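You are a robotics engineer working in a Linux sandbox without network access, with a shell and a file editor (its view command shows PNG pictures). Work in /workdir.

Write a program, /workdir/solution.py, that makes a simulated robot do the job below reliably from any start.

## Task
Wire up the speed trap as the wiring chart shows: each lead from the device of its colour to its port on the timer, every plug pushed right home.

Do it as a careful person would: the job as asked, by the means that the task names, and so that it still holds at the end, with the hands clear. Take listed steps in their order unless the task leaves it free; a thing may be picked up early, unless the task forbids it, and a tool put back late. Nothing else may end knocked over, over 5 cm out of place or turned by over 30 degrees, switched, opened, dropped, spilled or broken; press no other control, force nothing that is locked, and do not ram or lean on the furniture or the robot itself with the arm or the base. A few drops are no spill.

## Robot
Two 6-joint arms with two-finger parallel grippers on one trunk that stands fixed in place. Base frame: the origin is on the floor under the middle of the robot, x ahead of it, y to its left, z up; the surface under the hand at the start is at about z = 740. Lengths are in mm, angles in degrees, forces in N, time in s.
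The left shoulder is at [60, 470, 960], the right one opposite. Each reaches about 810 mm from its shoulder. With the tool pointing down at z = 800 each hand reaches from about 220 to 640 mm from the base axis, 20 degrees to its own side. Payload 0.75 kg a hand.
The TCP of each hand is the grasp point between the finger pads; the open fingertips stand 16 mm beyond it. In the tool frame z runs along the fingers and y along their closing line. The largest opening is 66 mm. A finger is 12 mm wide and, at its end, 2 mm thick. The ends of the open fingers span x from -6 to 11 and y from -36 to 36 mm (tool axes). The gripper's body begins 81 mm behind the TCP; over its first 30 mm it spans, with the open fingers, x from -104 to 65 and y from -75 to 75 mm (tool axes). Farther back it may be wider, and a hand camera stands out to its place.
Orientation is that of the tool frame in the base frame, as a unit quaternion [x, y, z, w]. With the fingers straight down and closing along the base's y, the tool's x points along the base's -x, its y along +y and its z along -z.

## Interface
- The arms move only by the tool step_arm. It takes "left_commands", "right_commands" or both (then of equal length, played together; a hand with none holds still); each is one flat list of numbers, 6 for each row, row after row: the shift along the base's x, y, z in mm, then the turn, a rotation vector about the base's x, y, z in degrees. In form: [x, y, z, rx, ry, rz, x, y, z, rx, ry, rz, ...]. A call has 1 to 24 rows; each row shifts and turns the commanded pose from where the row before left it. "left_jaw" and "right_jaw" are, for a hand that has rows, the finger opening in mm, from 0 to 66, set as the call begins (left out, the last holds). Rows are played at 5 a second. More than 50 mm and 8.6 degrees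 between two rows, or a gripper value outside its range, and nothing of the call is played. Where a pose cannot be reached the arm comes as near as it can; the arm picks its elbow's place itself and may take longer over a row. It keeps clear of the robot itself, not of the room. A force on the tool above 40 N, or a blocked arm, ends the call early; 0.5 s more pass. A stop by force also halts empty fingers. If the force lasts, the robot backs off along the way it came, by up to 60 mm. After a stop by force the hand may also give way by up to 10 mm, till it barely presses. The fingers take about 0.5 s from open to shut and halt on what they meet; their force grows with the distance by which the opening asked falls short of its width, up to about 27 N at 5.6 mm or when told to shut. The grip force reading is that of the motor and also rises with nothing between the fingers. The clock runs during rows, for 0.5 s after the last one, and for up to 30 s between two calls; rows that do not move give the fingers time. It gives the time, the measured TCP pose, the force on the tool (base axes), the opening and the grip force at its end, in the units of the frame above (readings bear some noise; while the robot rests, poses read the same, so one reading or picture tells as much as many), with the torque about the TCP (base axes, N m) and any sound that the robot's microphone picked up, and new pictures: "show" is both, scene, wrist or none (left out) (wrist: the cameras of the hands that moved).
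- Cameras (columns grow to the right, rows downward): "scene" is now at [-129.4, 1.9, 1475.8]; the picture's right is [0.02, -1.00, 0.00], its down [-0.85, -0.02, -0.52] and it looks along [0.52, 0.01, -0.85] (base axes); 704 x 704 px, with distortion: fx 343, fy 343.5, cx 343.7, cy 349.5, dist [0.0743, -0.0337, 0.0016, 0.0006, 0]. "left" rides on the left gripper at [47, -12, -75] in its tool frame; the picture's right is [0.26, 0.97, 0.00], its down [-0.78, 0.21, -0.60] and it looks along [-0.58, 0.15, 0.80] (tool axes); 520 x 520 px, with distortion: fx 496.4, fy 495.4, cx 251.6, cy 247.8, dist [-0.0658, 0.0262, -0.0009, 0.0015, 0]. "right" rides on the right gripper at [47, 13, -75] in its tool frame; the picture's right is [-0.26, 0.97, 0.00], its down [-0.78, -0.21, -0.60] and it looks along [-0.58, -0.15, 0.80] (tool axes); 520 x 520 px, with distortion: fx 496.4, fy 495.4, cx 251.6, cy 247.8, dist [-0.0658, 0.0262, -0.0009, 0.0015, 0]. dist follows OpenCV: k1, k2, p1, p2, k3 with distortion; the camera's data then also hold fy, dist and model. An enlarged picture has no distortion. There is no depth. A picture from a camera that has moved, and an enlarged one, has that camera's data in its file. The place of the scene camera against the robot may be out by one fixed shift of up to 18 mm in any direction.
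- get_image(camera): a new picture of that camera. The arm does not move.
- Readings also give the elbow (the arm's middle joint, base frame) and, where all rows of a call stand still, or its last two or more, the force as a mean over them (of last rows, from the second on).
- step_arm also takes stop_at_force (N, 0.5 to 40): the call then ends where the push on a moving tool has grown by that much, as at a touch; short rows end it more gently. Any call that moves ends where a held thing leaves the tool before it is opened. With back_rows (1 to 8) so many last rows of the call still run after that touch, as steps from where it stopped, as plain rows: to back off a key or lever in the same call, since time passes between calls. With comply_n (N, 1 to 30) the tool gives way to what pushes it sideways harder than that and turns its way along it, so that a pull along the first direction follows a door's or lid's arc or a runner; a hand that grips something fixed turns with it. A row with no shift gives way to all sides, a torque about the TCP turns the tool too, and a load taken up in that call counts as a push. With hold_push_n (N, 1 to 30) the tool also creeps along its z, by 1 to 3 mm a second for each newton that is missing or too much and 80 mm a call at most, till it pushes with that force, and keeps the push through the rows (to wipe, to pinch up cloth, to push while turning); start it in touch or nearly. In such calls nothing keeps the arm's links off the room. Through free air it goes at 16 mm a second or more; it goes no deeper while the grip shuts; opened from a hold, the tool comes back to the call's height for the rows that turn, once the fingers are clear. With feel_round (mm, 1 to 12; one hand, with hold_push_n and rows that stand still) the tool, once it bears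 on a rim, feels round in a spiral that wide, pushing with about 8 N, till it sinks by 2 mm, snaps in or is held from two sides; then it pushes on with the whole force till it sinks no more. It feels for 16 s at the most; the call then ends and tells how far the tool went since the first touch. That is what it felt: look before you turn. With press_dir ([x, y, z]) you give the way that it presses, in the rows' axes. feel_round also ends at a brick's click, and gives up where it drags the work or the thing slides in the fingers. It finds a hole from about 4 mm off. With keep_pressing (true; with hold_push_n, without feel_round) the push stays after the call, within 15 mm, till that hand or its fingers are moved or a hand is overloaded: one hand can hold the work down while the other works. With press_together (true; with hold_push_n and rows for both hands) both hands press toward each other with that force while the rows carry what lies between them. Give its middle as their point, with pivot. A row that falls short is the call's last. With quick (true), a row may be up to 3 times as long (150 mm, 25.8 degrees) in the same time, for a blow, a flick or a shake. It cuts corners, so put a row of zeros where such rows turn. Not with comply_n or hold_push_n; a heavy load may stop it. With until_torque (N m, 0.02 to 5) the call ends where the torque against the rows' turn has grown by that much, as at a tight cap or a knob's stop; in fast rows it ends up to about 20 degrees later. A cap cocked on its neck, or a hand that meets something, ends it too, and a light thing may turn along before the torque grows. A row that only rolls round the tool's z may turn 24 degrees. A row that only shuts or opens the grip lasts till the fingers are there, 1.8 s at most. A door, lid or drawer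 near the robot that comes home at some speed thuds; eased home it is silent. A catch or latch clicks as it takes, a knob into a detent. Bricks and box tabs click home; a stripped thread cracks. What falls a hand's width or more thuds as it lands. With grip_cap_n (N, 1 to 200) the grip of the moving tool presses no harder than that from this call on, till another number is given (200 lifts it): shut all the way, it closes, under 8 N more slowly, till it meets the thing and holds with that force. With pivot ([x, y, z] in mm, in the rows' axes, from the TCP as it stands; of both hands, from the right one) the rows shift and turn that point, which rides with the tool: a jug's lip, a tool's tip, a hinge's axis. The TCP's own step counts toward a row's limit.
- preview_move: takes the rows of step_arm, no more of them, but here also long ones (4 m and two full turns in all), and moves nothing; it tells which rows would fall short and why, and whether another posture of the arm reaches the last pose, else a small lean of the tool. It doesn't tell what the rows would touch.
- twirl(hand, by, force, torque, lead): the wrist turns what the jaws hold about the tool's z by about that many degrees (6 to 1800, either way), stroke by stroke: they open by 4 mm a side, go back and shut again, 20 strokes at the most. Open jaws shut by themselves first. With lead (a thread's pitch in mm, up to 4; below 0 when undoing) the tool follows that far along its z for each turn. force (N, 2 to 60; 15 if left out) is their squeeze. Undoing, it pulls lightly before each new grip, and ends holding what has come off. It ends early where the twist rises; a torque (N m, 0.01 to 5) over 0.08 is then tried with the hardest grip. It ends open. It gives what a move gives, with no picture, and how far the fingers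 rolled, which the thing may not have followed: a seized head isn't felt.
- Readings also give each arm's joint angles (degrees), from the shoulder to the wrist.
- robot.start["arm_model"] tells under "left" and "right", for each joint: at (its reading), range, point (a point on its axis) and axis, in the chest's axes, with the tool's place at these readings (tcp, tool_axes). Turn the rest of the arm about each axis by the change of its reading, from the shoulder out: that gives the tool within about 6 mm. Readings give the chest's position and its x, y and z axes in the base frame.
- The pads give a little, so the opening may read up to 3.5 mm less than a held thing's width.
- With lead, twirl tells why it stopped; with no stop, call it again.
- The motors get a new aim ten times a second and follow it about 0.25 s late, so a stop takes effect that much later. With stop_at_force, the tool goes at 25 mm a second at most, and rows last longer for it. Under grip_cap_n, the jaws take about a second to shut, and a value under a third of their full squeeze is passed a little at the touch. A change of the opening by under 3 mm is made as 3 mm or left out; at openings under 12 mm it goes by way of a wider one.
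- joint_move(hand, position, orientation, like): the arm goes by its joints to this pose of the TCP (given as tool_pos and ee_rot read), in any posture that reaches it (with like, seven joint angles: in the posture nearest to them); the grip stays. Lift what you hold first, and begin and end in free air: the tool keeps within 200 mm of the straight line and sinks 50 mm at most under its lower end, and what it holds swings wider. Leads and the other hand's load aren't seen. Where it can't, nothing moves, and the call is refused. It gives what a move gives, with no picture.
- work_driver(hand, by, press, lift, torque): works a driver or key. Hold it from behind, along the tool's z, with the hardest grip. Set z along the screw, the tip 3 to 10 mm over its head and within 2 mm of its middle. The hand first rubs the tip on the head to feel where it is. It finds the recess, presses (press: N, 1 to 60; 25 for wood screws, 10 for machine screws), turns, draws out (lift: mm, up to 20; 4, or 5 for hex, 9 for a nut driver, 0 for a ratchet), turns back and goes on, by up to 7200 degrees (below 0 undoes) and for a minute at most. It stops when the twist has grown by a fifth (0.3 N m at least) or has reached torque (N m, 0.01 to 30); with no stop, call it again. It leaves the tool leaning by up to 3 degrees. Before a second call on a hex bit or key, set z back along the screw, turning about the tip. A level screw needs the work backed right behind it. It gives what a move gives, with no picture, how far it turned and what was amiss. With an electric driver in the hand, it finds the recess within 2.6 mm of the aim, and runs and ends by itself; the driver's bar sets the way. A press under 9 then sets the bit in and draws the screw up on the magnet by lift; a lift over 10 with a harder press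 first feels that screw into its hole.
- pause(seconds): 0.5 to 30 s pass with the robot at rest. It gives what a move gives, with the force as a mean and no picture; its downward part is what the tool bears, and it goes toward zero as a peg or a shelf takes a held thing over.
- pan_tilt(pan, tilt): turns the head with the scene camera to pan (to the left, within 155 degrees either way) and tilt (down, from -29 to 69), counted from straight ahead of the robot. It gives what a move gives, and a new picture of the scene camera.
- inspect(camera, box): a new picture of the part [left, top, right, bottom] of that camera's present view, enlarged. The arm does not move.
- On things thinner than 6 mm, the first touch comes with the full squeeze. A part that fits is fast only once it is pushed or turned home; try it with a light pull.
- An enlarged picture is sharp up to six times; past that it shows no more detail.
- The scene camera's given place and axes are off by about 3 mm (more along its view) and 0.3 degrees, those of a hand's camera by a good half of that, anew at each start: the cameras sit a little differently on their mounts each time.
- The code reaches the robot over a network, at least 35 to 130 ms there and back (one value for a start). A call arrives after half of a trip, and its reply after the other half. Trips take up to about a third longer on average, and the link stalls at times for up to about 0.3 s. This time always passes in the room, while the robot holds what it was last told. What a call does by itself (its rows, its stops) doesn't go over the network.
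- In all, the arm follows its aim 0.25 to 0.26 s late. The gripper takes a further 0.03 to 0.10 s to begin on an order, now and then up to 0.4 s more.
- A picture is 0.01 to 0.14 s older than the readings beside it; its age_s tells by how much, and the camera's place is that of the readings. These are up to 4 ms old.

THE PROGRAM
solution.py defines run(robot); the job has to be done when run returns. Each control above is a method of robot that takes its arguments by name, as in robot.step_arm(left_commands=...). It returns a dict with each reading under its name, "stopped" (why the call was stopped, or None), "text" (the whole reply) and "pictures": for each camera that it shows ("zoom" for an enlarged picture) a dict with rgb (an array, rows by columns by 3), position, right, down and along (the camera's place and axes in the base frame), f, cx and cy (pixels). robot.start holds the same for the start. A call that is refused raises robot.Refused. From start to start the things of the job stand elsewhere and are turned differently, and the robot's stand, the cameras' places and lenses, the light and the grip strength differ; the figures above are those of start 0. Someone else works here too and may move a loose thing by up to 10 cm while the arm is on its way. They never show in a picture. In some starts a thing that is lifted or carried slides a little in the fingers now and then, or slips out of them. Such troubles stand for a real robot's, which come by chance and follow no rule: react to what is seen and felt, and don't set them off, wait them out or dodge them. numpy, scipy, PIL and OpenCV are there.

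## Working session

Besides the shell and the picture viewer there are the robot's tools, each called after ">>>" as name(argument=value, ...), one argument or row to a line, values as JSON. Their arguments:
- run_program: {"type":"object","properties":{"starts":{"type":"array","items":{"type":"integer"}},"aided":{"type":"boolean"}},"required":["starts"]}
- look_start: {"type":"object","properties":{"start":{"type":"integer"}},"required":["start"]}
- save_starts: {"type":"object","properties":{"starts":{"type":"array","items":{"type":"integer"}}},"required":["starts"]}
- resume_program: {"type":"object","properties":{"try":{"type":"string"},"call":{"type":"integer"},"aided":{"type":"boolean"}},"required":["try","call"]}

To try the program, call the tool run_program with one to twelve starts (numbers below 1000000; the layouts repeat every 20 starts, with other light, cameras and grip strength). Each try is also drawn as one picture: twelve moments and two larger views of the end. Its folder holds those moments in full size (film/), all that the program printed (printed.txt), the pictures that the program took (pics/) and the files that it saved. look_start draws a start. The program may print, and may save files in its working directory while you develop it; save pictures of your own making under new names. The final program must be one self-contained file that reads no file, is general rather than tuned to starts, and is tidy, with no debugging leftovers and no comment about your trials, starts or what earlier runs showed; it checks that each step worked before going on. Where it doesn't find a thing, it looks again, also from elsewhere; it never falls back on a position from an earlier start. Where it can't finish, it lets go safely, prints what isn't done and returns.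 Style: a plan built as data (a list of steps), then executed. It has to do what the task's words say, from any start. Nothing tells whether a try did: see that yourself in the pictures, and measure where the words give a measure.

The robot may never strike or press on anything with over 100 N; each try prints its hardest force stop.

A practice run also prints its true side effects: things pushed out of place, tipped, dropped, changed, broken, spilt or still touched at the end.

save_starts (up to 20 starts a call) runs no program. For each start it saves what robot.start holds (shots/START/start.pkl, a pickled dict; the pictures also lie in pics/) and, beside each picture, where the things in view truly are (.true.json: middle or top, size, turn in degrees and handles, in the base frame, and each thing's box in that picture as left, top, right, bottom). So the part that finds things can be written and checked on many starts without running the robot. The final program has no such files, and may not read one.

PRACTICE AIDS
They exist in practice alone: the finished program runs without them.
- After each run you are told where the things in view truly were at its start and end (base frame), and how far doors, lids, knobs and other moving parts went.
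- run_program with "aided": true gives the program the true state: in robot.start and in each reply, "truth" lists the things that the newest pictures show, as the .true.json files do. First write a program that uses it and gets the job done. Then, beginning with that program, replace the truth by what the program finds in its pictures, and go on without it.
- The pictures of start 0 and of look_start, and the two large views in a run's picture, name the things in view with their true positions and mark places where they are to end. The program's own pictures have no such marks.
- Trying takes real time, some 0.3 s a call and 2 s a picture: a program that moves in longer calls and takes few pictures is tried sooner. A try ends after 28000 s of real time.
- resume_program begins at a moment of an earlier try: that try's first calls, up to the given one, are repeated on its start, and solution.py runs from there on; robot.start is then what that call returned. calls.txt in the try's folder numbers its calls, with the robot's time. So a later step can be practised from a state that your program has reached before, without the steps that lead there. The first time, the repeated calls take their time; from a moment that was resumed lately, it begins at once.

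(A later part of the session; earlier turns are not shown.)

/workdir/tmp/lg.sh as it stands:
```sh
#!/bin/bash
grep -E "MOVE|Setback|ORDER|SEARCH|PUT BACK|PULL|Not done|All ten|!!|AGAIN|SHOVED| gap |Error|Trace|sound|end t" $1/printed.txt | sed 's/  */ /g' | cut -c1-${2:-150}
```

```bash
cd /workdir; ls -la runs/028_start324 runs/028_start324/pics | head -30; head -5 runs/028_start324/printed.txt | cut -c1-300; tmp/lg.sh runs/028_start324; echo; tmp/lg.sh runs/028_start526
```

```text
runs/028_start324:
total 4308
drwxr-xr-x  4 agent agent   4096 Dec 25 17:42 .
drwxr-xr-x 93 agent agent   4096 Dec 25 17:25 ..
-rw-r--r--  1 agent agent   5293 Jan  1  1970 calls.txt
-rw-r--r--  1 agent agent  92471 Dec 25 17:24 d001_survey.jpg
-rw-r--r--  1 agent agent  79374 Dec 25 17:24 d002_hover.jpg
-rw-r--r--  1 agent agent  75261 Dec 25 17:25 d003_survey.jpg
-rw-r--r--  1 agent agent  75130 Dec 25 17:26 d004_hover.jpg
-rw-r--r--  1 agent agent 150009 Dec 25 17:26 d005_m.jpg
-rw-r--r--  1 agent agent 150274 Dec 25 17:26 d006_m.jpg
-rw-r--r--  1 agent agent  88889 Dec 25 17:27 d007_survey.jpg
-rw-r--r--  1 agent agent  83841 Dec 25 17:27 d008_hover.jpg
-rw-r--r--  1 agent agent  77839 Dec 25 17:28 d009_survey.jpg
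-rw-r--r--  1 agent agent  67399 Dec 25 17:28 d010_hover.jpg
-rw-r--r--  1 agent agent 147227 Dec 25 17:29 d011_m.jpg
-rw-r--r--  1 agent agent 144928 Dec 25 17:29 d012_m.jpg
-rw-r--r--  1 agent agent 146302 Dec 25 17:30 d013_m.jpg
-rw-r--r--  1 agent agent  77407 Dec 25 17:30 d014_survey.jpg
-rw-r--r--  1 agent agent  73891 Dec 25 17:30 d015_hover.jpg
-rw-r--r--  1 agent agent 142615 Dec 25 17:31 d016_m.jpg
-rw-r--r--  1 agent agent 143241 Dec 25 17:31 d017_m.jpg
-rw-r--r--  1 agent agent 144561 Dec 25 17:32 d018_m.jpg
-rw-r--r--  1 agent agent  77235 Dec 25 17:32 d019_survey.jpg
-rw-r--r--  1 agent agent  65616 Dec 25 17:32 d020_hover.jpg
-rw-r--r--  1 agent agent 146192 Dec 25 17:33 d021_m.jpg
-rw-r--r--  1 agent agent 146593 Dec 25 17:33 d022_m.jpg
-rw-r--r--  1 agent agent 151255 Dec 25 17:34 d023_m.jpg
-rw-r--r--  1 agent agent  77151 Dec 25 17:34 d024_survey.jpg
-rw-r--r--  1 agent agent  76923 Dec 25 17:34 d025_hover.jpg
   9.3   learn 6 [ 0.07  0.09 -0.25 -3.32  0.59 -1.14 10.91 -9.38  0.22]
  14.2   learn 4 [-0.91 -0.11 -0.11  2.15 -0.7   2.12  6.34 -4.23 -1.86]
  17.2 SURVEY d001 home 0  | w0.81 w0.77 g0.69 g0.73 y0.71 y0.73 b0.67 b0.63 r0.64 r0.71
  17.2 ORDER ['FINISH', 'timer FINISH', 'timer RESET', 'RESET', 'timer DC IN', 'POWER', 'START', 'timer START', 'DISPLAY', 'timer OUT'] {('red', 'green')}
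  17.2 MOVE shift blue timer OUT right tilt 18 roll 0.0 (-80 -164 -2) grip 18/0 (6.5, 6.5) cost 0.0 burden 0.0 to (-106 -177 0)
 17.2 ORDER ['FINISH', 'timer FINISH', 'timer RESET', 'RESET', 'timer DC IN', 'POWER', 'START', 'timer START', 'DISPLAY', 'timer OUT'] {('red', 'green
 17.2 MOVE shift blue timer OUT right tilt 18 roll 0.0 (-80 -164 -2) grip 18/0 (6.5, 6.5) cost 0.0 burden 0.0 to (-106 -177 0)
 46.8 MOVE plug red FINISH left tilt 18 roll -20 (-101 -21 -3) grip 18/0 (6.5, 6.5) cost 0.0 burden 0.0 
 104.3 !! stopped left stopped in row 4 (left hand): the arm was blocked; the commanded pose [-0.9 0.6 3.8]
 113.9 MOVE shift green timer START right tilt 18 roll 0.0 (-89 -96 -10) grip 18/-0 (6.5, 6.5) cost 0.0 burden 0.0 to (-52 -123 -15)
 144.9 MOVE plug red timer FINISH left tilt 18 roll 0 (-115 29 83) grip 18/0 (6.5, 6.5) cost 0.0 burden 0.0 
 227.7 MOVE plug yellow timer RESET left tilt 12 roll 0 (-69 228 -22) grip 18/-0 (6.5, 6.5) cost 0.0 burden 0.0 
 295.1 MOVE plug yellow RESET left tilt 12 roll 0 (-51 278 54) grip 18/0 (6.5, 6.5) cost 0.0 burden 0.0 
 351.0 MOVE plug white timer DC IN left tilt 18 roll 0 (-74 94 13) grip 18/-0 (6.5, 6.5) cost 0.0 burden 0.0 

 19.2 ORDER ['timer DC IN', 'POWER', 'START', 'timer START', 'FINISH', 'timer FINISH', 'timer RESET', 'RESET', 'DISPLAY', 'timer OUT'] set()
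 19.2 MOVE plug white timer DC IN left tilt 18 roll 0 (-85 115 -6) grip 18/0 (6.5, 6.5) cost 0.0 burden 0.0 
 90.2 MOVE shift yellow RESET left tilt 12 roll 0.0 (-47 282 -4) grip 18/-0 (6.5, 6.5) cost 0.0 burden 0.0 to (-100 285 0)
 119.3 MOVE shift yellow timer RESET left tilt 18 roll 0.0 (-77 242 -3) grip 18/-0 (6.5, 6.5) cost 0.0 burden 0.0 to (-46 231 0)
 148.4 MOVE plug white POWER left tilt 12 roll 0 (-70 175 20) grip 18/0 (6.5, 6.5) cost 0.0 burden 0.0 
 210.2 MOVE plug green START left tilt 18 roll 0 (-65 -86 -17) grip 18/0 (6.5, 6.5) cost 0.0 burden 0.0 
 292.3 MOVE plug green timer START left tilt 18 roll 0 (-87 -130 -62) grip 18/-0 (6.5, 6.5) cost 0.0 burden 0.5 
 354.2 MOVE relay red FINISH left tilt 18 roll 0.0 (-77 -26 -19) grip 18/0 (6.5, 6.5) cost 0.0 burden 0.0 to (-76 -81 -30)
 385.9 MOVE plug red FINISH right tilt 18 roll 0 (-76 -82 -29) grip 18/0 (6.5, 6.5) cost 0.0 burden 0.0 
 517.5 MOVE plug red timer FINISH right tilt 25 roll 0 (-57 27 32) grip 18/0 (6.5, 6.5) cost 0.0 burden 2.0 
 596.9 MOVE plug yellow timer RESET left tilt 18 roll 0 (-46 232 2) grip 18/0 (6.5, 6.5) cost 0.0 burden 0.0 
 717.5 MOVE relay yellow RESET left tilt 25 roll 0.0 (-65 305 65) grip 4/-0 (6.5, 3.8) cost 10.5 burden 4.4 to (-52 249 45)
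 795.4 MOVE plug yellow RESET left tilt 12 roll 0 (-52 247 21) grip 18/-0 (6.5, 6.5) cost 0.0 burden 0.0 
 864.9 MOVE plug blue DISPLAY right tilt 18 roll 0 (-44 -244 8) grip 18/-0 (6.5, 6.5) cost 0.0 burden 0.0 
 934.8 MOVE plug blue timer OUT right tilt 25 roll 0 (-51 -198 6) grip 20/0 (6.5, 6.5) cost 5.2 burden 5.2 
1044.8 gap d062 None timer OUT [[0.06 0.04 0. ]
1052.3 SEARCH blue
Setback in 'plug the blue lead into timer OUT': a blue plug is not to be found
1158.0 MOVE relay blue timer OUT left tilt 18 roll 0.0 (-9 -33 -17) grip 48/23 (6.5, 6.5) cost 10.0 burden 0.0 drag (-46 -33 0)
Setback in 'plug the blue lead into timer OUT': the blue plug is not where it was seen
1175.3 SEARCH blue
Setback in 'plug the blue lead into timer OUT': a blue plug is not to be found
1278.9 SEARCH blue
Setback in 'plug the blue lead into timer OUT': a blue plug is not to be found
1384.0 SEARCH blue
Setback in 'plug the blue lead into timer OUT': a blue plug is not to be found
1489.9 SEARCH blue
Setback in 'plug the blue lead into timer OUT': a blue plug is not to be found
1594.7 SEARCH blue
Setback in 'plug the blue lead into timer OUT': a blue plug is not to be found
1700.7 SEARCH blue
 end t=1752
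```

```bash
cd /workdir; cat src/a_head.py src/b_view.py src/c_panel.py src/d_locate.py
```

```text
"""Wires up the speed trap: each lead from the device of its colour to its port on the timer.

The head camera finds the ports and the plugs. One hand takes a plug; its own camera and that of
the other hand, which watches from the side, guide the pin into the port and show when it is home.
Lengths are in mm, angles in degrees, forces in N.
"""
import math
from collections import defaultdict
from dataclasses import dataclass, field
from functools import lru_cache, partial
from itertools import product, takewhile
from typing import Callable

import cv2
import numpy as np
from scipy import ndimage
from scipy.optimize import least_squares
from scipy.spatial.transform import Rotation

# The wiring chart: colour of the lead, its device, its port on the timer, kind of plug.
CHART = [
    ("white", "POWER", "timer DC IN", "barrel"),
    ("green", "START", "timer START", "jack"),
    ("yellow", "RESET", "timer RESET", "jack"),
    ("blue", "DISPLAY", "timer OUT", "flat"),
    ("red", "FINISH", "timer FINISH", "jack"),
]
KIND = {colour: kind for colour, _, _, kind in CHART}
HUES = {"yellow": 49, "green": 138, "blue": 217, "red": 358}

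# Sizes of the kit. The timer's ports run from left to right in the order of the chart's rows.
TABLE_Z = 740.0
PORT_HEIGHT = 34.0
TIMER_PITCH = 42.0
HOLE = {"jack": (2.3, 2.3), "barrel": (3.3, 3.3), "flat": (6.55, 2.8)}
RING_WIDTH = 0.75

UP = np.array([0.0, 0.0, 1.0])


class Setback(Exception):
    """A step did not work out."""


# ---------------------------------------------------------------- geometry

def turn(vector):
    return Rotation.from_rotvec(np.radians(vector)).as_matrix()


def turn_of(matrix):
    return np.degrees(Rotation.from_matrix(matrix).as_rotvec())


def unit(vector):
    vector = np.asarray(vector, float)
    return vector / np.linalg.norm(vector, axis=-1, keepdims=True)


def squared_up(matrix):
    u, _, vt = np.linalg.svd(np.asarray(matrix, float))
    return u @ vt


def heading(vector):
    return math.degrees(math.atan2(vector[1], vector[0]))


def wrapped(angle):
    return (angle + 180.0) % 360.0 - 180.0


@dataclass
class Pose:
    p: np.ndarray
    R: np.ndarray

    def __matmul__(self, other):
        return Pose(self.p + self.R @ other.p, self.R @ other.R)

    def inverse(self):
        return Pose(-self.R.T @ self.p, self.R.T)

    def place(self, points):
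        return np.asarray(points, float) @ self.R.T + self.p

    def local(self, points):
        return (np.asarray(points, float) - self.p) @ self.R

    def shifted(self, shift):
        return Pose(self.p + shift, self.R)

    def nudged(self, change):
        """Shifted by change[:3] and turned about its own origin by change[3:], in the outer axes."""
        return Pose(self.p + change[:3], turn(change[3:]) @ self.R)

    def change_to(self, other):
        return np.r_[other.p - self.p, turn_of(other.R @ self.R.T)]


def level_pose(point, yaw):
    return Pose(np.array(point, float), turn([0, 0, yaw]))


# ---------------------------------------------------------------- pictures

class View:
    """A picture with its lens and the pose of its camera."""

    def __init__(self, picture):
        self.rgb = picture["rgb"].astype(np.float32)
        axes = np.array([picture["right"], picture["down"], picture["along"]], float).T
        self.pose = Pose(np.array(picture["position"], float), squared_up(axes))
        self.focal = np.array([picture["f"], picture.get("fy", picture["f"])], float)
        self.centre = np.array([picture["cx"], picture["cy"]], float)
        self.dist = np.array(picture.get("dist", np.zeros(5)), float)
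        self.size = np.array(self.rgb.shape[1::-1])

    def pixels(self, points, pose=None):
        local = (pose or self.pose).local(points)
        depth = np.maximum(local[..., 2], 1.0)
        x, y = np.clip(local[..., 0] / depth, -1.5, 1.5), np.clip(local[..., 1] / depth, -1.5, 1.5)
        k1, k2, p1, p2, k3 = self.dist
        r2 = x * x + y * y
        gain = 1 + r2 * (k1 + r2 * (k2 + r2 * k3))
        bent = np.stack([x * gain + 2 * p1 * x * y + p2 * (r2 + 2 * x * x),
                         y * gain + 2 * p2 * x * y + p1 * (r2 + 2 * y * y)], -1)
        return bent * self.focal + self.centre

    def rays(self, pixels):
        lens = np.array([[self.focal[0], 0, self.centre[0]], [0, self.focal[1], self.centre[1]], [0, 0, 1]])
        flat = cv2.undistortPoints(np.asarray(pixels, float).reshape(-1, 1, 2), lens, self.dist).reshape(-1, 2)
        return (np.c_[flat, np.ones(len(flat))] @ self.pose.R.T).reshape(np.shape(pixels)[:-1] + (3,))

    def at_height(self, pixels, z):
        rays = self.rays(pixels)
        return self.pose.p + rays * ((z - self.pose.p[2]) / rays[..., 2:])

    def shows(self, pixels, margin=2):
        return np.all((pixels >= margin) & (pixels <= self.size - 1 - margin), axis=-1)

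    def pixels_per_mm(self, point):
        return self.focal[0] / max(self.pose.local(point)[2], 1.0)

    def colours(self, points):
        """The colours seen at a grid of points, and where the grid lies in the picture."""
        pixels = self.pixels(points)
        return sampled(self.rgb, pixels), self.shows(pixels)


def most_central(views, point):
    return min(views, key=lambda view: np.abs(view.pixels(point) / view.size - 0.5).max())


def sampled(image, pixels):
    pixels = pixels.astype(np.float32)
    return cv2.remap(image, pixels[..., 0], pixels[..., 1], cv2.INTER_LINEAR, borderMode=cv2.BORDER_REPLICATE)


def blurred(image, sigma):
    return cv2.GaussianBlur(image, (0, 0), sigma)


def grid(origin, across, down, width, height):
    return origin + np.arange(width)[None, :, None] * across + np.arange(height)[:, None, None] * down


def colour_mask(rgb, colour):
    hue, saturation, value = cv2.split(cv2.cvtColor(np.asarray(rgb, np.float32) / 255, cv2.COLOR_RGB2HSV))
    if colour == "white":
        return (saturation < 0.33) & (value > 0.38)
    least = 0.52 if colour == "blue" else 0.38
    return (np.abs(wrapped(hue - HUES[colour])) < 26) & (saturation > least) & (value > 0.12)


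def peak(score):
    """The place (column, row) of the highest score, to a fraction of a pixel, and that score."""
    row, column = np.unravel_index(np.argmax(score), score.shape)
    padded = np.pad(score, 1, mode="reflect")[row:row + 3, column:column + 3]

    def fraction(a, b, c):
        return 0.5 * (c - a) / max(2 * b - a - c, 1e-9)

    return np.array([column + fraction(*padded[1]), row + fraction(*padded[:, 1])]), float(score[row, column])


def peaks(score, least, spacing):
    """The local tops as (score, column, row), the highest first."""
    labels, count = ndimage.label((score == ndimage.maximum_filter(score, spacing)) & (score > least))
    tops = ndimage.maximum_position(score, labels, np.arange(1, count + 1))
    return sorted(((float(score[row, column]), column, row) for row, column in tops), reverse=True)


# ---------------------------------------------------------------- the ports

def hole_distance(kind, u, v):
    """How far points lie outside the rim of a port's hole."""
    half_width, half_height = HOLE[kind]
    if kind == "flat":
        return np.maximum(np.abs(u) - half_width, np.abs(v) - half_height)
    return np.hypot(u, v) - half_width


def port_scores(image, kind, scale, quiet):
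    """How well each place of a flattened picture shows a dark hole of this kind in a plain face."""
    grey = np.log(blurred(image.mean(-1), 0.22 * scale) + 20)
    down, across = np.gradient(grey * scale)
    strength = np.hypot(across, down) + 0.12
    reach = math.ceil((HOLE[kind][0] + 5) * scale)
    v, u = np.mgrid[-reach:reach + 1, -reach:reach + 1] / scale
    outside = hole_distance(kind, u, v)
    outward_v, outward_u = np.gradient(outside * scale)
    rim = np.exp(-0.5 * (outside / 0.2) ** 2)
    plain = ((outside > 1.8) & (outside < 4.5)) | (outside < -1.1)
    score = cv2.filter2D(across / strength, -1, rim * outward_u / rim.sum())
    score += cv2.filter2D(down / strength, -1, rim * outward_v / rim.sum())
    return score - quiet * cv2.filter2D(1 - 0.12 / strength, -1, plain / plain.sum())


def face_patch(view, frame, half_width, half_height, scale):
    """The part of the devices' front plane round the frame's origin, flattened."""
    nu, nv = round(half_width * scale), round(half_height * scale)
    across, down = -frame.R[:, 1] / scale, -frame.R[:, 2] / scale
    points = grid(frame.p - nu * across - nv * down, across, down, 2 * nu + 1, 2 * nv + 1)
    return (*view.colours(points), points)


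def locate_port(view, frame, kind, reach, quiet=0.4):
    """Where the view shows a port within reach of the frame's origin, and how well."""
    scale, rim = 8, HOLE[kind][0] + 5
    image, shown, points = face_patch(view, frame, reach + rim, reach + rim, scale)
    cut = round(rim * scale)
    inner = slice(cut, -cut)
    score = np.where(shown, port_scores(image, kind, scale, quiet), -1)[inner, inner]
    (column, row), quality = peak(score)
    return points[cut, cut] - (column * frame.R[:, 1] + row * frame.R[:, 2]) / scale, quality


@dataclass(eq=False)
class Port:
    name: str
    colour: str
    frame: Pose
    label: np.ndarray = field(default=None, repr=False)

    @property
    def kind(self):
        return KIND[self.colour]


LABEL_RISE, LABEL_HALF, LABEL_SCALE = 21.0, (18.0, 10.0), 3


class Panel:
    """The fronts of the devices. Its x runs into the ports, its y to the left along the row."""

    def __init__(self, ports):
        self.ports = {port.name: port for port in ports}
        middle = self.ports[CHART[len(CHART) // 2][2]].frame
        self.frame = middle.shifted(-PORT_HEIGHT * UP)
        self.table = self.frame.p[2]
        self.inward, self.left = middle.R[:, 0], middle.R[:, 1]
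        self.yaw = heading(self.inward)
        self.span = [f(self.across(port.frame) for port in ports) for f in (min, max)]

    def across(self, pose):
        return self.frame.local(pose.p)[1]

    def ends(self, colour):
        """The two ports of a lead, the left one first."""
        return sorted((port for port in self.ports.values() if port.colour == colour), key=lambda port: -self.across(port.frame))

    def partner(self, port):
        return next(other for other in self.ends(port.colour) if other is not port)


def rough_row(view):
    """The two ends of the row of devices, from the coloured boxes in a wide picture."""
    points = grid(np.array([760.0, 700.0, TABLE_Z + 50]), np.array([0, -2.0, 0]), np.array([-2.0, 0, 0]), 700, 230)
    image, shown = view.colours(points)
    boxes = []
    for colour in ("yellow", "blue"):
        mask = (colour_mask(image, colour) & shown).astype(np.uint8)
        for operation, size in ((cv2.MORPH_CLOSE, 7), (cv2.MORPH_OPEN, 15), (cv2.MORPH_CLOSE, 31)):
            mask = cv2.morphologyEx(mask, operation, np.ones((size, size)))
        labels, count = ndimage.label(mask)
        if count == 0:
            raise Setback(f"the {colour} device is not in sight")
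        spots = points[labels == 1 + np.argmax(np.bincount(labels.ravel())[1:])]
        boxes.append([np.percentile(spots[:, 0], 5) + 25, spots[:, 1].mean(), TABLE_Z + PORT_HEIGHT])
    left, right = sorted(np.array(boxes), key=lambda point: -point[1])
    along = unit(left - right)
    return left + 110 * along, right - 70 * along


def port_candidates(view, frame):
    """Dark holes on the plane through the frame: (quality, kind, pixel, colour round it)."""
    scale = 4
    image, shown, points = face_patch(view, frame, 200, 70, scale)
    shown = ndimage.binary_erosion(shown, iterations=5 * scale)
    scores = np.array([port_scores(image, kind, scale, 1.0) for kind in HOLE])
    found = []
    for quality, column, row in peaks(np.where(shown, scores.max(0), 0), 0.15, 12 * scale)[:12]:
        kind = list(HOLE)[np.argmax(scores[:, row, column])]
        spot, _ = locate_port(view, Pose(points[row, column], frame.R), kind, 1.0)
        below, _, _ = face_patch(view, Pose(spot - 9 * UP, frame.R), 8, 3, 1)
        found.append((quality, kind, view.pixels(spot), np.median(below, axis=(0, 1))))
    return found


def face_colour(rgb):
    return next((colour for colour in HUES if colour_mask([[rgb]], colour).all()), "plain")


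def find_panel(views, left, right):
    """The ten ports from enlarged pictures of the row between two rough ends."""
    axes = turn([0, 0, heading(left - right) - 90])
    height = TABLE_Z + PORT_HEIGHT
    found = []
    for view in views:
        middle = view.at_height(view.size / 2, height)
        origin = right + axes[:, 1] * ((middle - right) @ axes[:, 1])
        for quality, kind, pixel, rgb in port_candidates(view, Pose(origin, axes)):
            found.append(dict(quality=quality, kind=kind, spot=view.at_height(pixel, height), rgb=rgb,
                              face=face_colour(rgb)))
    holes = []
    for hole in sorted(found, key=lambda hole: -hole["quality"]):
        if all(np.linalg.norm(hole["spot"] - other["spot"]) > 8 for other in holes):
            holes.append(hole)

    def in_line(a, b):
        normal = np.cross(unit(a["spot"] - b["spot"]), UP)
        return [hole for hole in holes if abs((hole["spot"] - a["spot"]) @ normal) < 2]

    lines = [in_line(a, b) for i, a in enumerate(holes) for b in holes[:i]]
    row = max(lines, key=lambda line: sum(hole["quality"] for hole in line), default=[])
    row.sort(key=lambda hole: -hole["spot"] @ axes[:, 1])
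    plain = [hole for hole in row if hole["face"] == "plain"]
    timer = None
    for first in range(len(plain) - len(CHART) + 1):
        run = plain[first:first + len(CHART)]
        gaps = np.linalg.norm(np.diff([hole["spot"] for hole in run], axis=0), axis=1)
        if [hole["kind"] for hole in run] == [kind for *_, kind in CHART] and np.all(np.abs(gaps - TIMER_PITCH) < 3):
            timer = run
    if timer is None:
        raise Setback("the timer's ports are not in sight")

    chosen = []
    for (colour, device, timer_port, kind), hole in zip(CHART, timer):
        own = [other for other in row if other["kind"] == kind and not any(other is taken for taken in timer)
               and other["face"] == (colour if colour in HUES else "plain")]
        if not own:
            raise Setback(f"the port of {device} is not in sight")
        chosen += [(timer_port, colour, hole), (device, colour, max(own, key=lambda other: other["quality"]))]

    eye = views[0].pose.p
    gain = TIMER_PITCH * (len(timer) - 1) / np.linalg.norm(timer[0]["spot"] - timer[-1]["spot"])
    spots = eye + gain * (np.array([hole["spot"] for *_, hole in chosen]) - eye)
    middle = spots.mean(0)
    along = np.linalg.svd(spots - middle)[2][0]
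    along *= np.sign(along @ axes[:, 1])
    axes = turn([0, 0, heading(along) - 90])
    ports = []
    for (name, colour, _), spot in zip(chosen, spots):
        frame = Pose(middle + along * ((spot - middle) @ along), axes)
        points = face_patch(views[0], frame.shifted(LABEL_RISE * UP), *LABEL_HALF, LABEL_SCALE)[2]
        ports.append(Port(name, colour, frame, most_central(views, frame.p).colours(points)[0].mean(-1)))
    return Panel(ports)


# ---------------------------------------------------------------- where a hand camera truly is

def fine_detail(grey, scale):
    grey = blurred(grey, 0.3 * scale)
    return grey - blurred(grey, 3.0 * scale)


def locate_label(view, port, reach):
    """Where the view shows the lettering above a port, and how well it matches."""
    scale = LABEL_SCALE
    frame = port.frame.shifted(LABEL_RISE * UP)
    image, shown, points = face_patch(view, frame, LABEL_HALF[0] + reach, LABEL_HALF[1] + reach, scale)
    pattern = fine_detail(port.label, scale)
    score = cv2.matchTemplate(fine_detail(image.mean(-1), scale), pattern, cv2.TM_CCOEFF_NORMED)
    dv, du = pattern.shape[0] // 2, pattern.shape[1] // 2
    whole = ndimage.minimum_filter(shown, pattern.shape)[dv:-dv, du:-du]
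    (column, row), quality = peak(np.where(whole, score, -1))
    return points[dv, du] - (column * frame.R[:, 1] + row * frame.R[:, 2]) / scale, quality


@dataclass
class Sighting:
    """A known point of the devices, the pixel at which a view shows it, and that pixel's error."""
    point: np.ndarray
    pixel: np.ndarray
    spread: float


def landmarks(view, panel, covariance):
    """Labels and ports, each looked for as far round its place as the camera's pose is in doubt."""
    sightings = []
    for port in panel.ports.values():
        sight = port.frame.p - view.pose.p
        facing, scale = unit(sight) @ panel.inward, view.pixels_per_mm(port.frame.p)
        if facing < 0.17 or view.pose.local(port.frame.p)[2] < 40:
            continue
        sway = np.cross(unit(sight), np.r_[np.eye(3), np.radians(np.cross(np.eye(3), sight))])
        reach = min(2.0 + 2.5 * math.sqrt(np.trace(sway.T @ covariance @ sway)) / facing, 48.0)
        if not view.shows(view.pixels(port.frame.p), -(reach + 20) * scale):
            continue
        spread = 0.25 + 0.12 * scale
        spot, quality = locate_label(view, port, reach)
        if quality > 0.62:
            sightings.append(Sighting(port.frame.p + LABEL_RISE * UP, view.pixels(spot), spread))
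        if reach < 10:
            spot, quality = locate_port(view, port.frame, port.kind, reach)
            if quality > 0.3:
                sightings.append(Sighting(port.frame.p, view.pixels(spot), spread))
    return sightings


def fit_camera(view, sightings, guess, covariance):
    """The change of the guessed pose that explains the sightings, its covariance, and how many it explains."""
    root = np.linalg.cholesky(covariance)

    def misses(x, group):
        camera = guess.nudged(root @ x)
        return np.ravel([(view.pixels(s.point, camera) - s.pixel) / s.spread for s in group])

    def solve(group):
        return least_squares(lambda x: np.r_[misses(x, group), x], np.zeros(6), method="lm")

    group = list(sightings)
    while True:
        result = solve(group)
        if not group or np.abs(result.fun).max() < 3.5:
            return root @ result.x, root @ np.linalg.solve(result.jac.T @ result.jac, root.T), len(group)
        group = min((group[:i] + group[i + 1:] for i in range(len(group))), key=lambda rest: solve(rest).cost)


def locate_camera(view, panel, covariance):
    """Moves the view to where the devices show its camera to be. Returns as fit_camera does.
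    Labels do not match from a pose that is far out, so other likely poses are tried as well."""
    guess, found = view.pose, []
    draws = 1.5 * np.random.default_rng(0).multivariate_normal(np.zeros(6), covariance, 40)
    for change in [np.zeros(6), *draws]:
        view.pose, known = guess.nudged(change), covariance
        for _ in range(4):
            change, known, count = fit_camera(view, landmarks(view, panel, known), guess, covariance)
            view.pose = guess.nudged(change)
            if count == 0:
                break
        found.append((change, known, count))
        if count >= 4 or np.trace(covariance[3:, 3:]) < 2:
            break
    change, known, count = max(found, key=lambda fit: fit[2])
    view.pose = guess.nudged(change)
    return change, known, count
```

```bash
cd /workdir; cat src/e_plug.py src/f_arm.py
```

```text
# ---------------------------------------------------------------- the plugs

def rounded_part(*profile):
    angles = np.linspace(0, 2 * np.pi, 32, endpoint=False)
    return np.array([(x, radius * math.cos(a), radius * math.sin(a)) for x, radius in profile for a in angles])


def boxy_part(corner, *profile):
    angles = np.radians([a + quarter for quarter in (0, 90, 180, 270) for a in (1, 30, 60, 89)])
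    cos, sin = np.cos(angles), np.sin(angles)
    return np.array([(x, np.sign(c) * (width - corner) + corner * c, np.sign(s) * (height - corner) + corner * s)
                     for x, width, height in profile for c, s in zip(cos, sin)])


# A plug is its relief, its body and its pin. Its x runs along the pin from the body's front.
RELIEF = rounded_part((-38, 2.8), (-28, 4.05))
ROUND_BODY = rounded_part((-28, 5.0), (-27.7, 5.7), (-27, 6.0), (0, 6.0))
SHAPES = {
    "jack": (RELIEF, ROUND_BODY, rounded_part((0, 1.68), (12, 1.68), (13.8, 0.95))),
    "barrel": (RELIEF, ROUND_BODY, rounded_part((0, 2.7), (7.6, 2.7), (9.5, 1.45))),
    "flat": (RELIEF, boxy_part(1.4, (-28, 7.9, 4.7), (-26.6, 9, 5.8), (-1.4, 9, 5.8), (0, 7.9, 4.7)),
             boxy_part(0.05, (0, 6, 2.3), (6.9, 6, 2.3), (9.05, 5.3, 0.8))),
}
PIN = {kind: parts[2][:, 0].max() for kind, parts in SHAPES.items()}
THICKNESS = {kind: 2 * parts[1][:, 1].max() for kind, parts in SHAPES.items()}
AXIS_HEIGHT = 6.0


class Hull:
    """The outline of a convex part in a view."""

    def __init__(self, view, points):
        pixels = view.pixels(points)
        order = cv2.convexHull(pixels.astype(np.float32), returnPoints=False)[:, 0]
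        self.points, self.pixels = points[order], pixels[order]
        sides = np.roll(self.pixels, -1, 0) - self.pixels
        self.lengths = np.linalg.norm(sides, axis=1)
        self.normals = sides[:, ::-1] * [1, -1] / np.maximum(self.lengths, 1e-9)[:, None]

    def clearance(self, pixels):
        return (pixels @ self.normals.T - (self.pixels * self.normals).sum(1)).max(1)

    def samples(self, spacing):
        ends = np.cumsum(self.lengths)
        along = np.arange(spacing / 2, ends[-1], spacing)
        side = np.searchsorted(ends, along)
        share = ((ends[side] - along) / self.lengths[side])[:, None]
        return share * self.points[side] + (1 - share) * np.roll(self.points, -1, 0)[side], self.normals[side]


class Edges:
    """The edges that a view shows near the outline of a plug, measured across that outline in mm."""

    def __init__(self, view, colour, pose, reach, covers, wall=None):
        scale = view.pixels_per_mm(pose.p)
        hulls = [Hull(view, pose.place(part)) for part in SHAPES[KIND[colour]]]
        hiding = [Hull(view, cover) for cover in covers]
        found = []
        for part, hull in enumerate(hulls):
            points, normals = hull.samples((1.0, 1.0, 0.5)[part] * scale)
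            pixels = view.pixels(points)
            free = view.shows(pixels, reach * scale)
            if wall is not None:
                free &= wall.local(points)[:, 0] < (-0.5 if part == 2 else 3.0)
            for other in hulls[:part] + hulls[part + 1:] + hiding:
                free &= other.clearance(pixels) > (1.0 if other in hiding else 0.4) * scale
            found.append((points[free], normals[free], np.full(free.sum(), part)))
        self.points, self.normals, self.parts = (np.concatenate(column) for column in zip(*found))
        pixels = view.pixels(self.points)
        local = pose.local(self.points)
        moved = [view.pixels((pose @ Pose(step[:3], turn(step[3:]))).place(local)) for step in 0.1 * np.eye(6)]
        self.gains = np.stack([((other - pixels) * self.normals).sum(1) for other in moved], 1) / (0.1 * scale)
        self.blur = max(0.16, 0.45 / scale)
        self.step = self.blur / 2
        self.offsets = self.step * np.arange(-math.ceil(reach / self.step) - 5, math.ceil(reach / self.step) + 6)
        self.strength = np.zeros((len(pixels), len(self.offsets)))
        if len(pixels):
            self.measure(view, colour, pixels, scale)

    def measure(self, view, colour, pixels, scale):
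        across = pixels[:, None] + self.normals[:, None] * self.offsets[:, None] * scale
        along = (self.normals[:, ::-1] * [1, -1])[:, None] * 0.25 * scale
        rgb = ndimage.gaussian_filter1d(sum(sampled(view.rgb, across + k * along) for k in (-1, 0, 1)) / 3, 1.2, axis=1)
        rise = np.linalg.norm(np.gradient(rgb, axis=1), axis=-1) / (rgb.mean(-1) + 40)
        crest = rise == ndimage.maximum_filter1d(rise, 3, axis=1)
        self.strength = crest * rise ** 2 / (rise ** 2 + 0.02 ** 2)
        before, after = np.roll(rise, 1, 1), np.roll(rise, -1, 1)
        self.places = self.offsets + crest * self.step * 0.5 * (after - before) / (2 * rise - before - after + 1e-9)
        own = colour_mask(rgb, colour)
        inside, outside = np.roll(own, 4, 1), np.roll(own, -4, 1)
        likely = np.where(inside, np.where(outside & (colour != "white"), 0.5, 1.0), 0.25)
        self.strength *= np.where((self.parts < 2)[:, None], likely, 1.0)

    def scores(self, changes, spread):
        table = ndimage.gaussian_filter1d(self.strength, spread / self.step, axis=1, mode="constant")
        table = np.minimum(table * 2.5 * spread / self.step, 1.0)
        index = np.rint((changes @ self.gains.T - self.offsets[0]) / self.step).astype(int)
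        return table[np.arange(len(table)), np.clip(index, 0, len(self.offsets) - 1)].sum(1)

    def matches(self, change, spread):
        """For each point of the outline, the offset of the edge that goes with it, and its support."""
        if not len(self.points):
            return np.zeros(0), np.zeros(0)
        weights = self.strength * np.exp(-0.5 * ((self.places - (self.gains @ change)[:, None]) / spread) ** 2)
        return (weights * self.places).sum(1) / (weights.sum(1) + 1e-9), weights.max(1)


@dataclass(eq=False)
class Plug:
    """A plug as seen: its pose, and for each view how well it shows relief, body and pin."""
    colour: str
    pose: Pose
    support: np.ndarray

    @property
    def clearness(self):
        return float(self.support.mean(0) @ [0.2, 0.5, 0.3])

    @property
    def body_clearness(self):
        return float(self.support.mean(0) @ [0.3, 0.7, 0.0])


DRAWS = np.random.default_rng(0).normal(size=(2000, 6))
SWEEPS = np.kron(np.linspace(-3, 3, 31)[:, None], np.eye(6))


def likeliest_change(sets, doubt, done):
    change = np.zeros(6)
    for trials in (DRAWS, 0.4 * DRAWS[:500], SWEEPS, 0.2 * DRAWS[:500], SWEEPS):
        changes = change + doubt * np.r_[trials, np.zeros((1, 6))]
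        merit = sum(edges.scores(changes, 0.6) for edges in sets) - 0.5 * (((changes + done) / doubt) ** 2).sum(1)
        change = changes[np.argmax(merit)]
    return change


def fit_plug(views, colour, guess, doubt, covers=(), wall=None):
    """The plug near a guessed pose, which is in doubt by so much along and about its own axes."""
    doubt = np.asarray(doubt, float)
    pose, done = guess, np.zeros(6)
    widest = min(2.2 * (doubt[:3].max() + 0.25 * doubt[4:].max()) + 1, 9)
    for reach in (widest, 4.0, 2.0, 1.0):
        sets = [Edges(view, colour, pose, reach, covers, wall) for view in views]
        change = likeliest_change(sets, doubt, done) if reach > 2 else np.zeros(6)
        for width in (3, 2, 2, 1.4, 1.4, 1, 1)[0 if reach > 1 else 3:]:
            normal, pull = np.diag(doubt ** -2), -done / doubt ** 2
            for edges in sets:
                offsets, support = edges.matches(change, width * edges.blur)
                weighted = edges.gains.T * (support / (support + 0.3) / (3 * edges.blur) ** 2)
                normal, pull = normal + weighted @ edges.gains, pull + weighted @ offsets
            change = np.linalg.solve(normal, pull)
        pose, done = pose @ Pose(change[:3], turn(change[3:])), done + change
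    matched = [(edges.matches(change, 1.5 * edges.blur)[1], edges.parts) for edges in sets]
    support = [[found[parts == k].sum() / max((parts == k).sum(), 6) for k in range(3)] for found, parts in matched]
    return Plug(colour, pose, np.array(support))


def find_plug(views, colour, guesses, doubt, covers=(), wall=None):
    """The clearest of the fits from several guesses."""
    fits = (fit_plug(views, colour, guess, doubt, covers, wall) for guess in guesses)
    return max(fits, key=lambda plug: plug.clearness)


# ---------------------------------------------------------------- the arms

class Kinematics:
    """The joint chain of one arm, from the robot's own model of it."""

    def __init__(self, model, chest):
        self.joints = [i for i, axis in enumerate(model["axis"]) if np.any(axis)]
        self.home = np.array(model["at"])[self.joints]
        self.limits = np.array(model["range"])[self.joints]
        self.points = chest.place(np.array(model["point"])[self.joints])
        self.axes = unit(np.array(model["axis"])[self.joints]) @ chest.R.T
        self.tool = chest @ Pose(np.array(model["tcp"]), squared_up(np.array(model["tool_axes"]).T))
        shoulder, elbow, wrist = self.points[[1, 2, 4]]
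        self.wrist, self.length = self.tool.local(wrist), np.linalg.norm([elbow - shoulder, wrist - elbow], axis=1).sum()

    def forward(self, angles):
        """The tool's pose, and how it shifts and turns per degree of each joint."""
        frame = Pose(np.zeros(3), np.eye(3))
        axes, points = [], []
        for axis, point, twist in zip(self.axes, self.points, turn(self.axes * (angles - self.home)[:, None])):
            axes.append(frame.R @ axis)
            points.append(frame.place(point))
            frame = frame @ Pose(point - twist @ point, twist)
        tool = frame @ self.tool
        return tool, np.vstack([np.radians(np.cross(axes, tool.p - np.array(points))).T, np.transpose(axes)])

    def inverse(self, pose, angles):
        """The joint angles for a pose, and whether they reach it."""
        angles = np.array(angles, float)
        if np.linalg.norm(pose.place(self.wrist) - self.points[1]) > self.length:
            return angles, False
        for _ in range(25):
            tool, jacobian = self.forward(angles)
            error = tool.change_to(pose)
            if np.abs(error).max() < 0.002:
                return angles, bool(np.all((angles > self.limits[:, 0]) & (angles < self.limits[:, 1])))
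            step = np.linalg.solve(jacobian.T @ jacobian + 1e-4 * np.eye(6), jacobian.T @ error)
            angles += step * min(1.0, 20 / np.abs(step).max())
        return angles, False


def tool_axes(yaw, tilt, roll=0.0):
    """Fingers down and leaning forward by tilt, rolled about the forward line, turned by yaw."""
    return turn([0, 0, yaw]) @ turn([roll, 0, 0]) @ turn([0, -tilt, 0]) @ np.diag([-1.0, 1.0, -1.0])


FINGER = np.array([(9.2, 0, 15.4), (9.2, 1.6, 15.4), (-0.9, 0, 15.4), (-0.9, 1.6, 15.4),
                   (-18.5, 4.3, -40), (-8, 30, -40), (18.7, 31, -40), (18.7, 0, -40)])
FINGERTIP = np.array([4.1, 0.0, 15.4])
WIDE = 66.0


def finger_hulls(tool, width):
    """The corners of the two wedge-shaped fingers."""
    return [tool.place((FINGER + [0, width / 2, 0]) * [1, side, 1]) for side in (-1, 1)]


def finger_shift(view, tool, width):
    """By how much the dark fingers appear shifted in their own camera's view, and how clearly."""
    points, normals = (np.concatenate(part) for part in
                       zip(*(Hull(view, corners).samples(4) for corners in finger_hulls(tool, width))))
    near = (tool.local(points)[:, 2] > -12) & view.shows(view.pixels(points), 12)
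    points, normals = points[near], normals[near]
    grey = np.log(blurred(view.rgb.max(-1), 1.0) + 15)
    shift, cube = np.zeros(3), np.mgrid[-4:5, -4:5, -4:5].reshape(3, -1).T
    for step, span in ((1.4, 4), (0.45, 2), (0.15, 1.5)):
        pixels = view.pixels(points + (shift + step * cube)[:, None])
        scores = np.clip(sampled(grey, pixels + span * normals) - sampled(grey, pixels - span * normals), -0.3, 0.8).mean(1)
        shift = shift + step * cube[np.argmax(scores)]
    return shift, scores.max()


class Calibration:
    """What an arm's readings are off by: joint angles, the arm's place, and its camera's seat."""

    PRIOR = np.array([1.2, 0.8, 0.8, 2.8, 2.0, 2.5] + [12.0] * 3 + [0.5] * 3 + [0.2] * 3)
    UNEXPLAINED = np.array([0.5] * 3 + [0.15] * 3)

    def __init__(self, chain, mount):
        self.chain, self.mount = chain, mount
        self.mean, self.covariance = np.zeros(len(self.PRIOR)), np.diag(self.PRIOR ** 2)

    def tool(self, angles):
        return self.chain.forward(angles + self.mean[:6])[0].shifted(self.mean[6:9])

    def angles(self, tool, near):
        angles, reached = self.chain.inverse(tool.shifted(-self.mean[6:9]), near + self.mean[:6])
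        return angles - self.mean[:6], reached

    @property
    def seat(self):
        return self.mount @ Pose(self.mean[9:12], turn(self.mean[12:]))

    def learn(self, view, angles, panel):
        tool, jacobian = self.chain.forward(angles + self.mean[:6])
        camera = tool @ self.seat
        jacobian[:3] += np.radians(np.cross(jacobian[3:].T, camera.p - tool.p)).T
        effects = np.hstack([jacobian, np.eye(6, 3), np.kron(np.eye(2), camera.R)])
        before = effects @ self.covariance @ effects.T + np.diag(self.UNEXPLAINED ** 2)
        change, after, count = locate_camera(view, panel, before)
        if count >= 2:
            gain = np.linalg.solve(before, effects @ self.covariance).T
            self.mean = self.mean + gain @ change
            self.covariance = self.covariance - gain @ (before - after) @ gain.T
        return count


# A sliding joint trails its aim by about so many degrees, and gives so much to the arm's weight.
JOINT_DRAG = np.array([0.12, 0.73, 0.3, 0.1, 0.15, 0.1])
JOINT_GIVE = np.array([0.0, 0.3, 0.4, 0.0, 0.0, 0.0])
JOINT_STIFFNESS = np.array([76.0, 265.0, 260.0, 30.0, 115.0, 11.0])  # N m per radian
STILL = np.zeros(6)


class Arm:
    """One arm: its readings, its commanded pose and its true pose."""

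    def __init__(self, robot, side):
        self.robot, self.side = robot, side
        self.sign = 1 if side == "left" else -1
        start = robot.start
        chest = Pose(np.array(start["chest position"]), squared_up(np.array(start["chest axes"]).T))
        self.chain = Kinematics(start["arm_model"][side], chest)
        self.take(start)
        self.aim, self.jaw = self.read, self.width
        self.bias = -JOINT_GIVE * self.chain.forward(self.angles)[1][2]
        self.lens = View(start["pictures"][side])
        shift, clearness = finger_shift(self.lens, self.read, self.width)
        self.fit = Calibration(self.chain, self.read.inverse() @ self.lens.pose.shifted(-shift * (clearness > 0.3)))
        self.resting = Pose(np.array([300, self.sign * 470, 930.0]), tool_axes(0, 15))
        self.resting_angles = self.fit.angles(self.resting, self.angles)[0]

    def take(self, reply):
        self.read = Pose(np.array(reply[f"{self.side}_tool_pos"], float),
                         Rotation.from_quat(reply[f"{self.side}_ee_rot"]).as_matrix())
        rounded = np.array(reply[f"{self.side}_joint angles"])[self.chain.joints]
        tool, jacobian = self.chain.forward(rounded)
        self.angles = rounded + np.linalg.solve(jacobian.T @ jacobian + np.eye(6), jacobian.T @ tool.change_to(self.read))
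        self.force = np.array(reply[f"{self.side}_ft_force"], float)
        self.width = reply[f"{self.side}_gripper_width"]

    @property
    def pose(self):
        return self.fit.tool(self.angles)

    @property
    def holds(self):
        return self.jaw == 0 and self.width > 1.5

    def view(self, picture):
        view = View(picture)
        view.pose = self.pose @ self.fit.seat
        return view

    def look(self):
        return self.view(self.robot.get_image(camera=self.side)["pictures"][self.side])

    def look_from(self, place, panel):
        """Goes there with open fingers and learns from the view. Returns it, and its number of landmarks."""
        self.go(place, jaw=WIDE, rest=2)
        view = self.look()
        return view, self.fit.learn(view, self.angles, panel)

    def facing(self, point, axes, distance):
        """The pose of the tool with these axes whose camera sees a point, so far off, between the fingers."""
        eye = self.fit.mount.p
        return Pose(point - axes @ (eye + distance * unit([0, 0, 22] - eye)), axes)

    def zoom(self, point, half_width):
        camera = self.pose @ self.fit.seat
        half = max(half_width * self.lens.focal[0] / camera.local(point)[2], self.lens.size[0] / 12)
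        middle = np.clip(self.lens.pixels(point, camera), half, self.lens.size - half)
        box = [int(value) for value in np.r_[middle - half, middle + half]]
        reply = self.robot.inspect(camera=self.side, box=box)
        return self.view(reply["pictures"]["zoom"])

    def sag(self, angles):
        return self.bias + JOINT_GIVE * self.chain.forward(angles)[1][2]

    def rows_to(self, angles, speed):
        """Rows that bring the aim to these angles. Shifts count in tenths of a mm, as the robot takes them."""
        start = self.aim
        change = start.change_to(self.chain.forward(angles + self.sag(angles))[0])
        count = max(1, math.ceil(np.linalg.norm(change[:3]) / speed), math.ceil(np.linalg.norm(change[3:]) / 7))
        rows = []
        for share in np.arange(1, count + 1) / count:
            row = self.aim.change_to(start.nudged(share * change))
            rows.append(np.r_[row[:3].round(1), row[3:].round(2)])
            self.aim = self.aim.nudged(rows[-1])
        return rows

    def play(self, rows, jaw=None, **options):
        if jaw is not None:
            self.jaw = options[f"{self.side}_jaw"] = float(jaw)
        for first in range(0, len(rows), 24):
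            flat = [float(value) for row in rows[first:first + 24] for value in row]
            reply = self.robot.step_arm(**{f"{self.side}_commands": flat}, **options)
            self.take(reply)
            if "commanded pose is now the measured" in reply["text"]:
                self.aim = self.read
                break
        return reply

    def learn_sag(self, before, led, trust):
        """Each joint that has slid shows how far from its aim it rests."""
        moved, lag = self.angles - before, led - self.angles
        slack = JOINT_DRAG + 0.1
        self.bias += trust * np.where(np.abs(moved) > 0.08, lag - np.sign(moved) * JOINT_DRAG,
                                      lag - np.clip(lag, -slack, slack))

    def angles_for(self, pose, near=None):
        for start in (self.angles if near is None else near, self.resting_angles):
            angles, reached = self.fit.angles(pose, start)
            if reached:
                return angles
        raise Setback(f"the {self.side} hand cannot reach there")

    def ease(self, *poses):
        """By how much the joints keep clear of their limits, a stretched elbow and a straight wrist."""
        angles, margins = self.resting_angles, []
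        for pose in poses:
            angles, reached = self.fit.angles(pose, angles)
            if not reached:
                return -90.0
            margins += [angles[2] - 40, angles[4] - 15, np.abs(self.chain.limits - angles[:, None]).min() - 4]
        return min(margins)

    def park(self):
        if np.linalg.norm(self.pose.p - self.resting.p) > 30:
            self.go(self.resting, jaw=WIDE, rest=0, trust=0.0)

    def go(self, *poses, speed=40.0, jaw=None, rest=1, trust=0.8, **options):
        """Moves through true poses, each joint's aim leading it by its drag, and rests there."""
        goals = [self.angles]
        for pose in poses:
            goals.append(self.angles_for(pose, goals[-1]))
        rows = []
        for before, goal in zip(goals, goals[1:]):
            led = goal + JOINT_DRAG * np.clip((goal - before) / 0.1, -1, 1)
            rows += self.rows_to(led, speed)
        reply = self.play(rows + [STILL] * rest, jaw, **options)
        if not reply["stopped"]:
            self.learn_sag(before, led, trust)
        return reply

    def shift(self, vector, speed, **options):
        count = math.ceil(np.linalg.norm(vector) / speed)
        row = np.r_[np.round(vector / count, 1), 0, 0, 0]
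        self.aim = self.aim.shifted(count * row[:3])
        self.play([row] * count + [STILL], **options)

    def relax(self, jaw=None):
        self.play(self.rows_to(self.angles, 40.0) + [STILL], jaw)

    def press(self, pose, force, trim=STILL):
        """Aims so far beyond a pose that the soft joints bear this force there, and no other."""
        goal = self.angles_for(pose)
        levers = np.degrees(self.chain.forward(goal)[1]) / 1000
        onward = np.linalg.solve(levers, np.r_[force, 0, 0, 0])
        led = goal + trim + np.degrees(levers[:3].T @ force / JOINT_STIFFNESS)
        led += JOINT_DRAG * np.clip(10 * onward / np.abs(onward).max(), -1, 1)
        return self.play(self.rows_to(led, 3.0) + [STILL])
```

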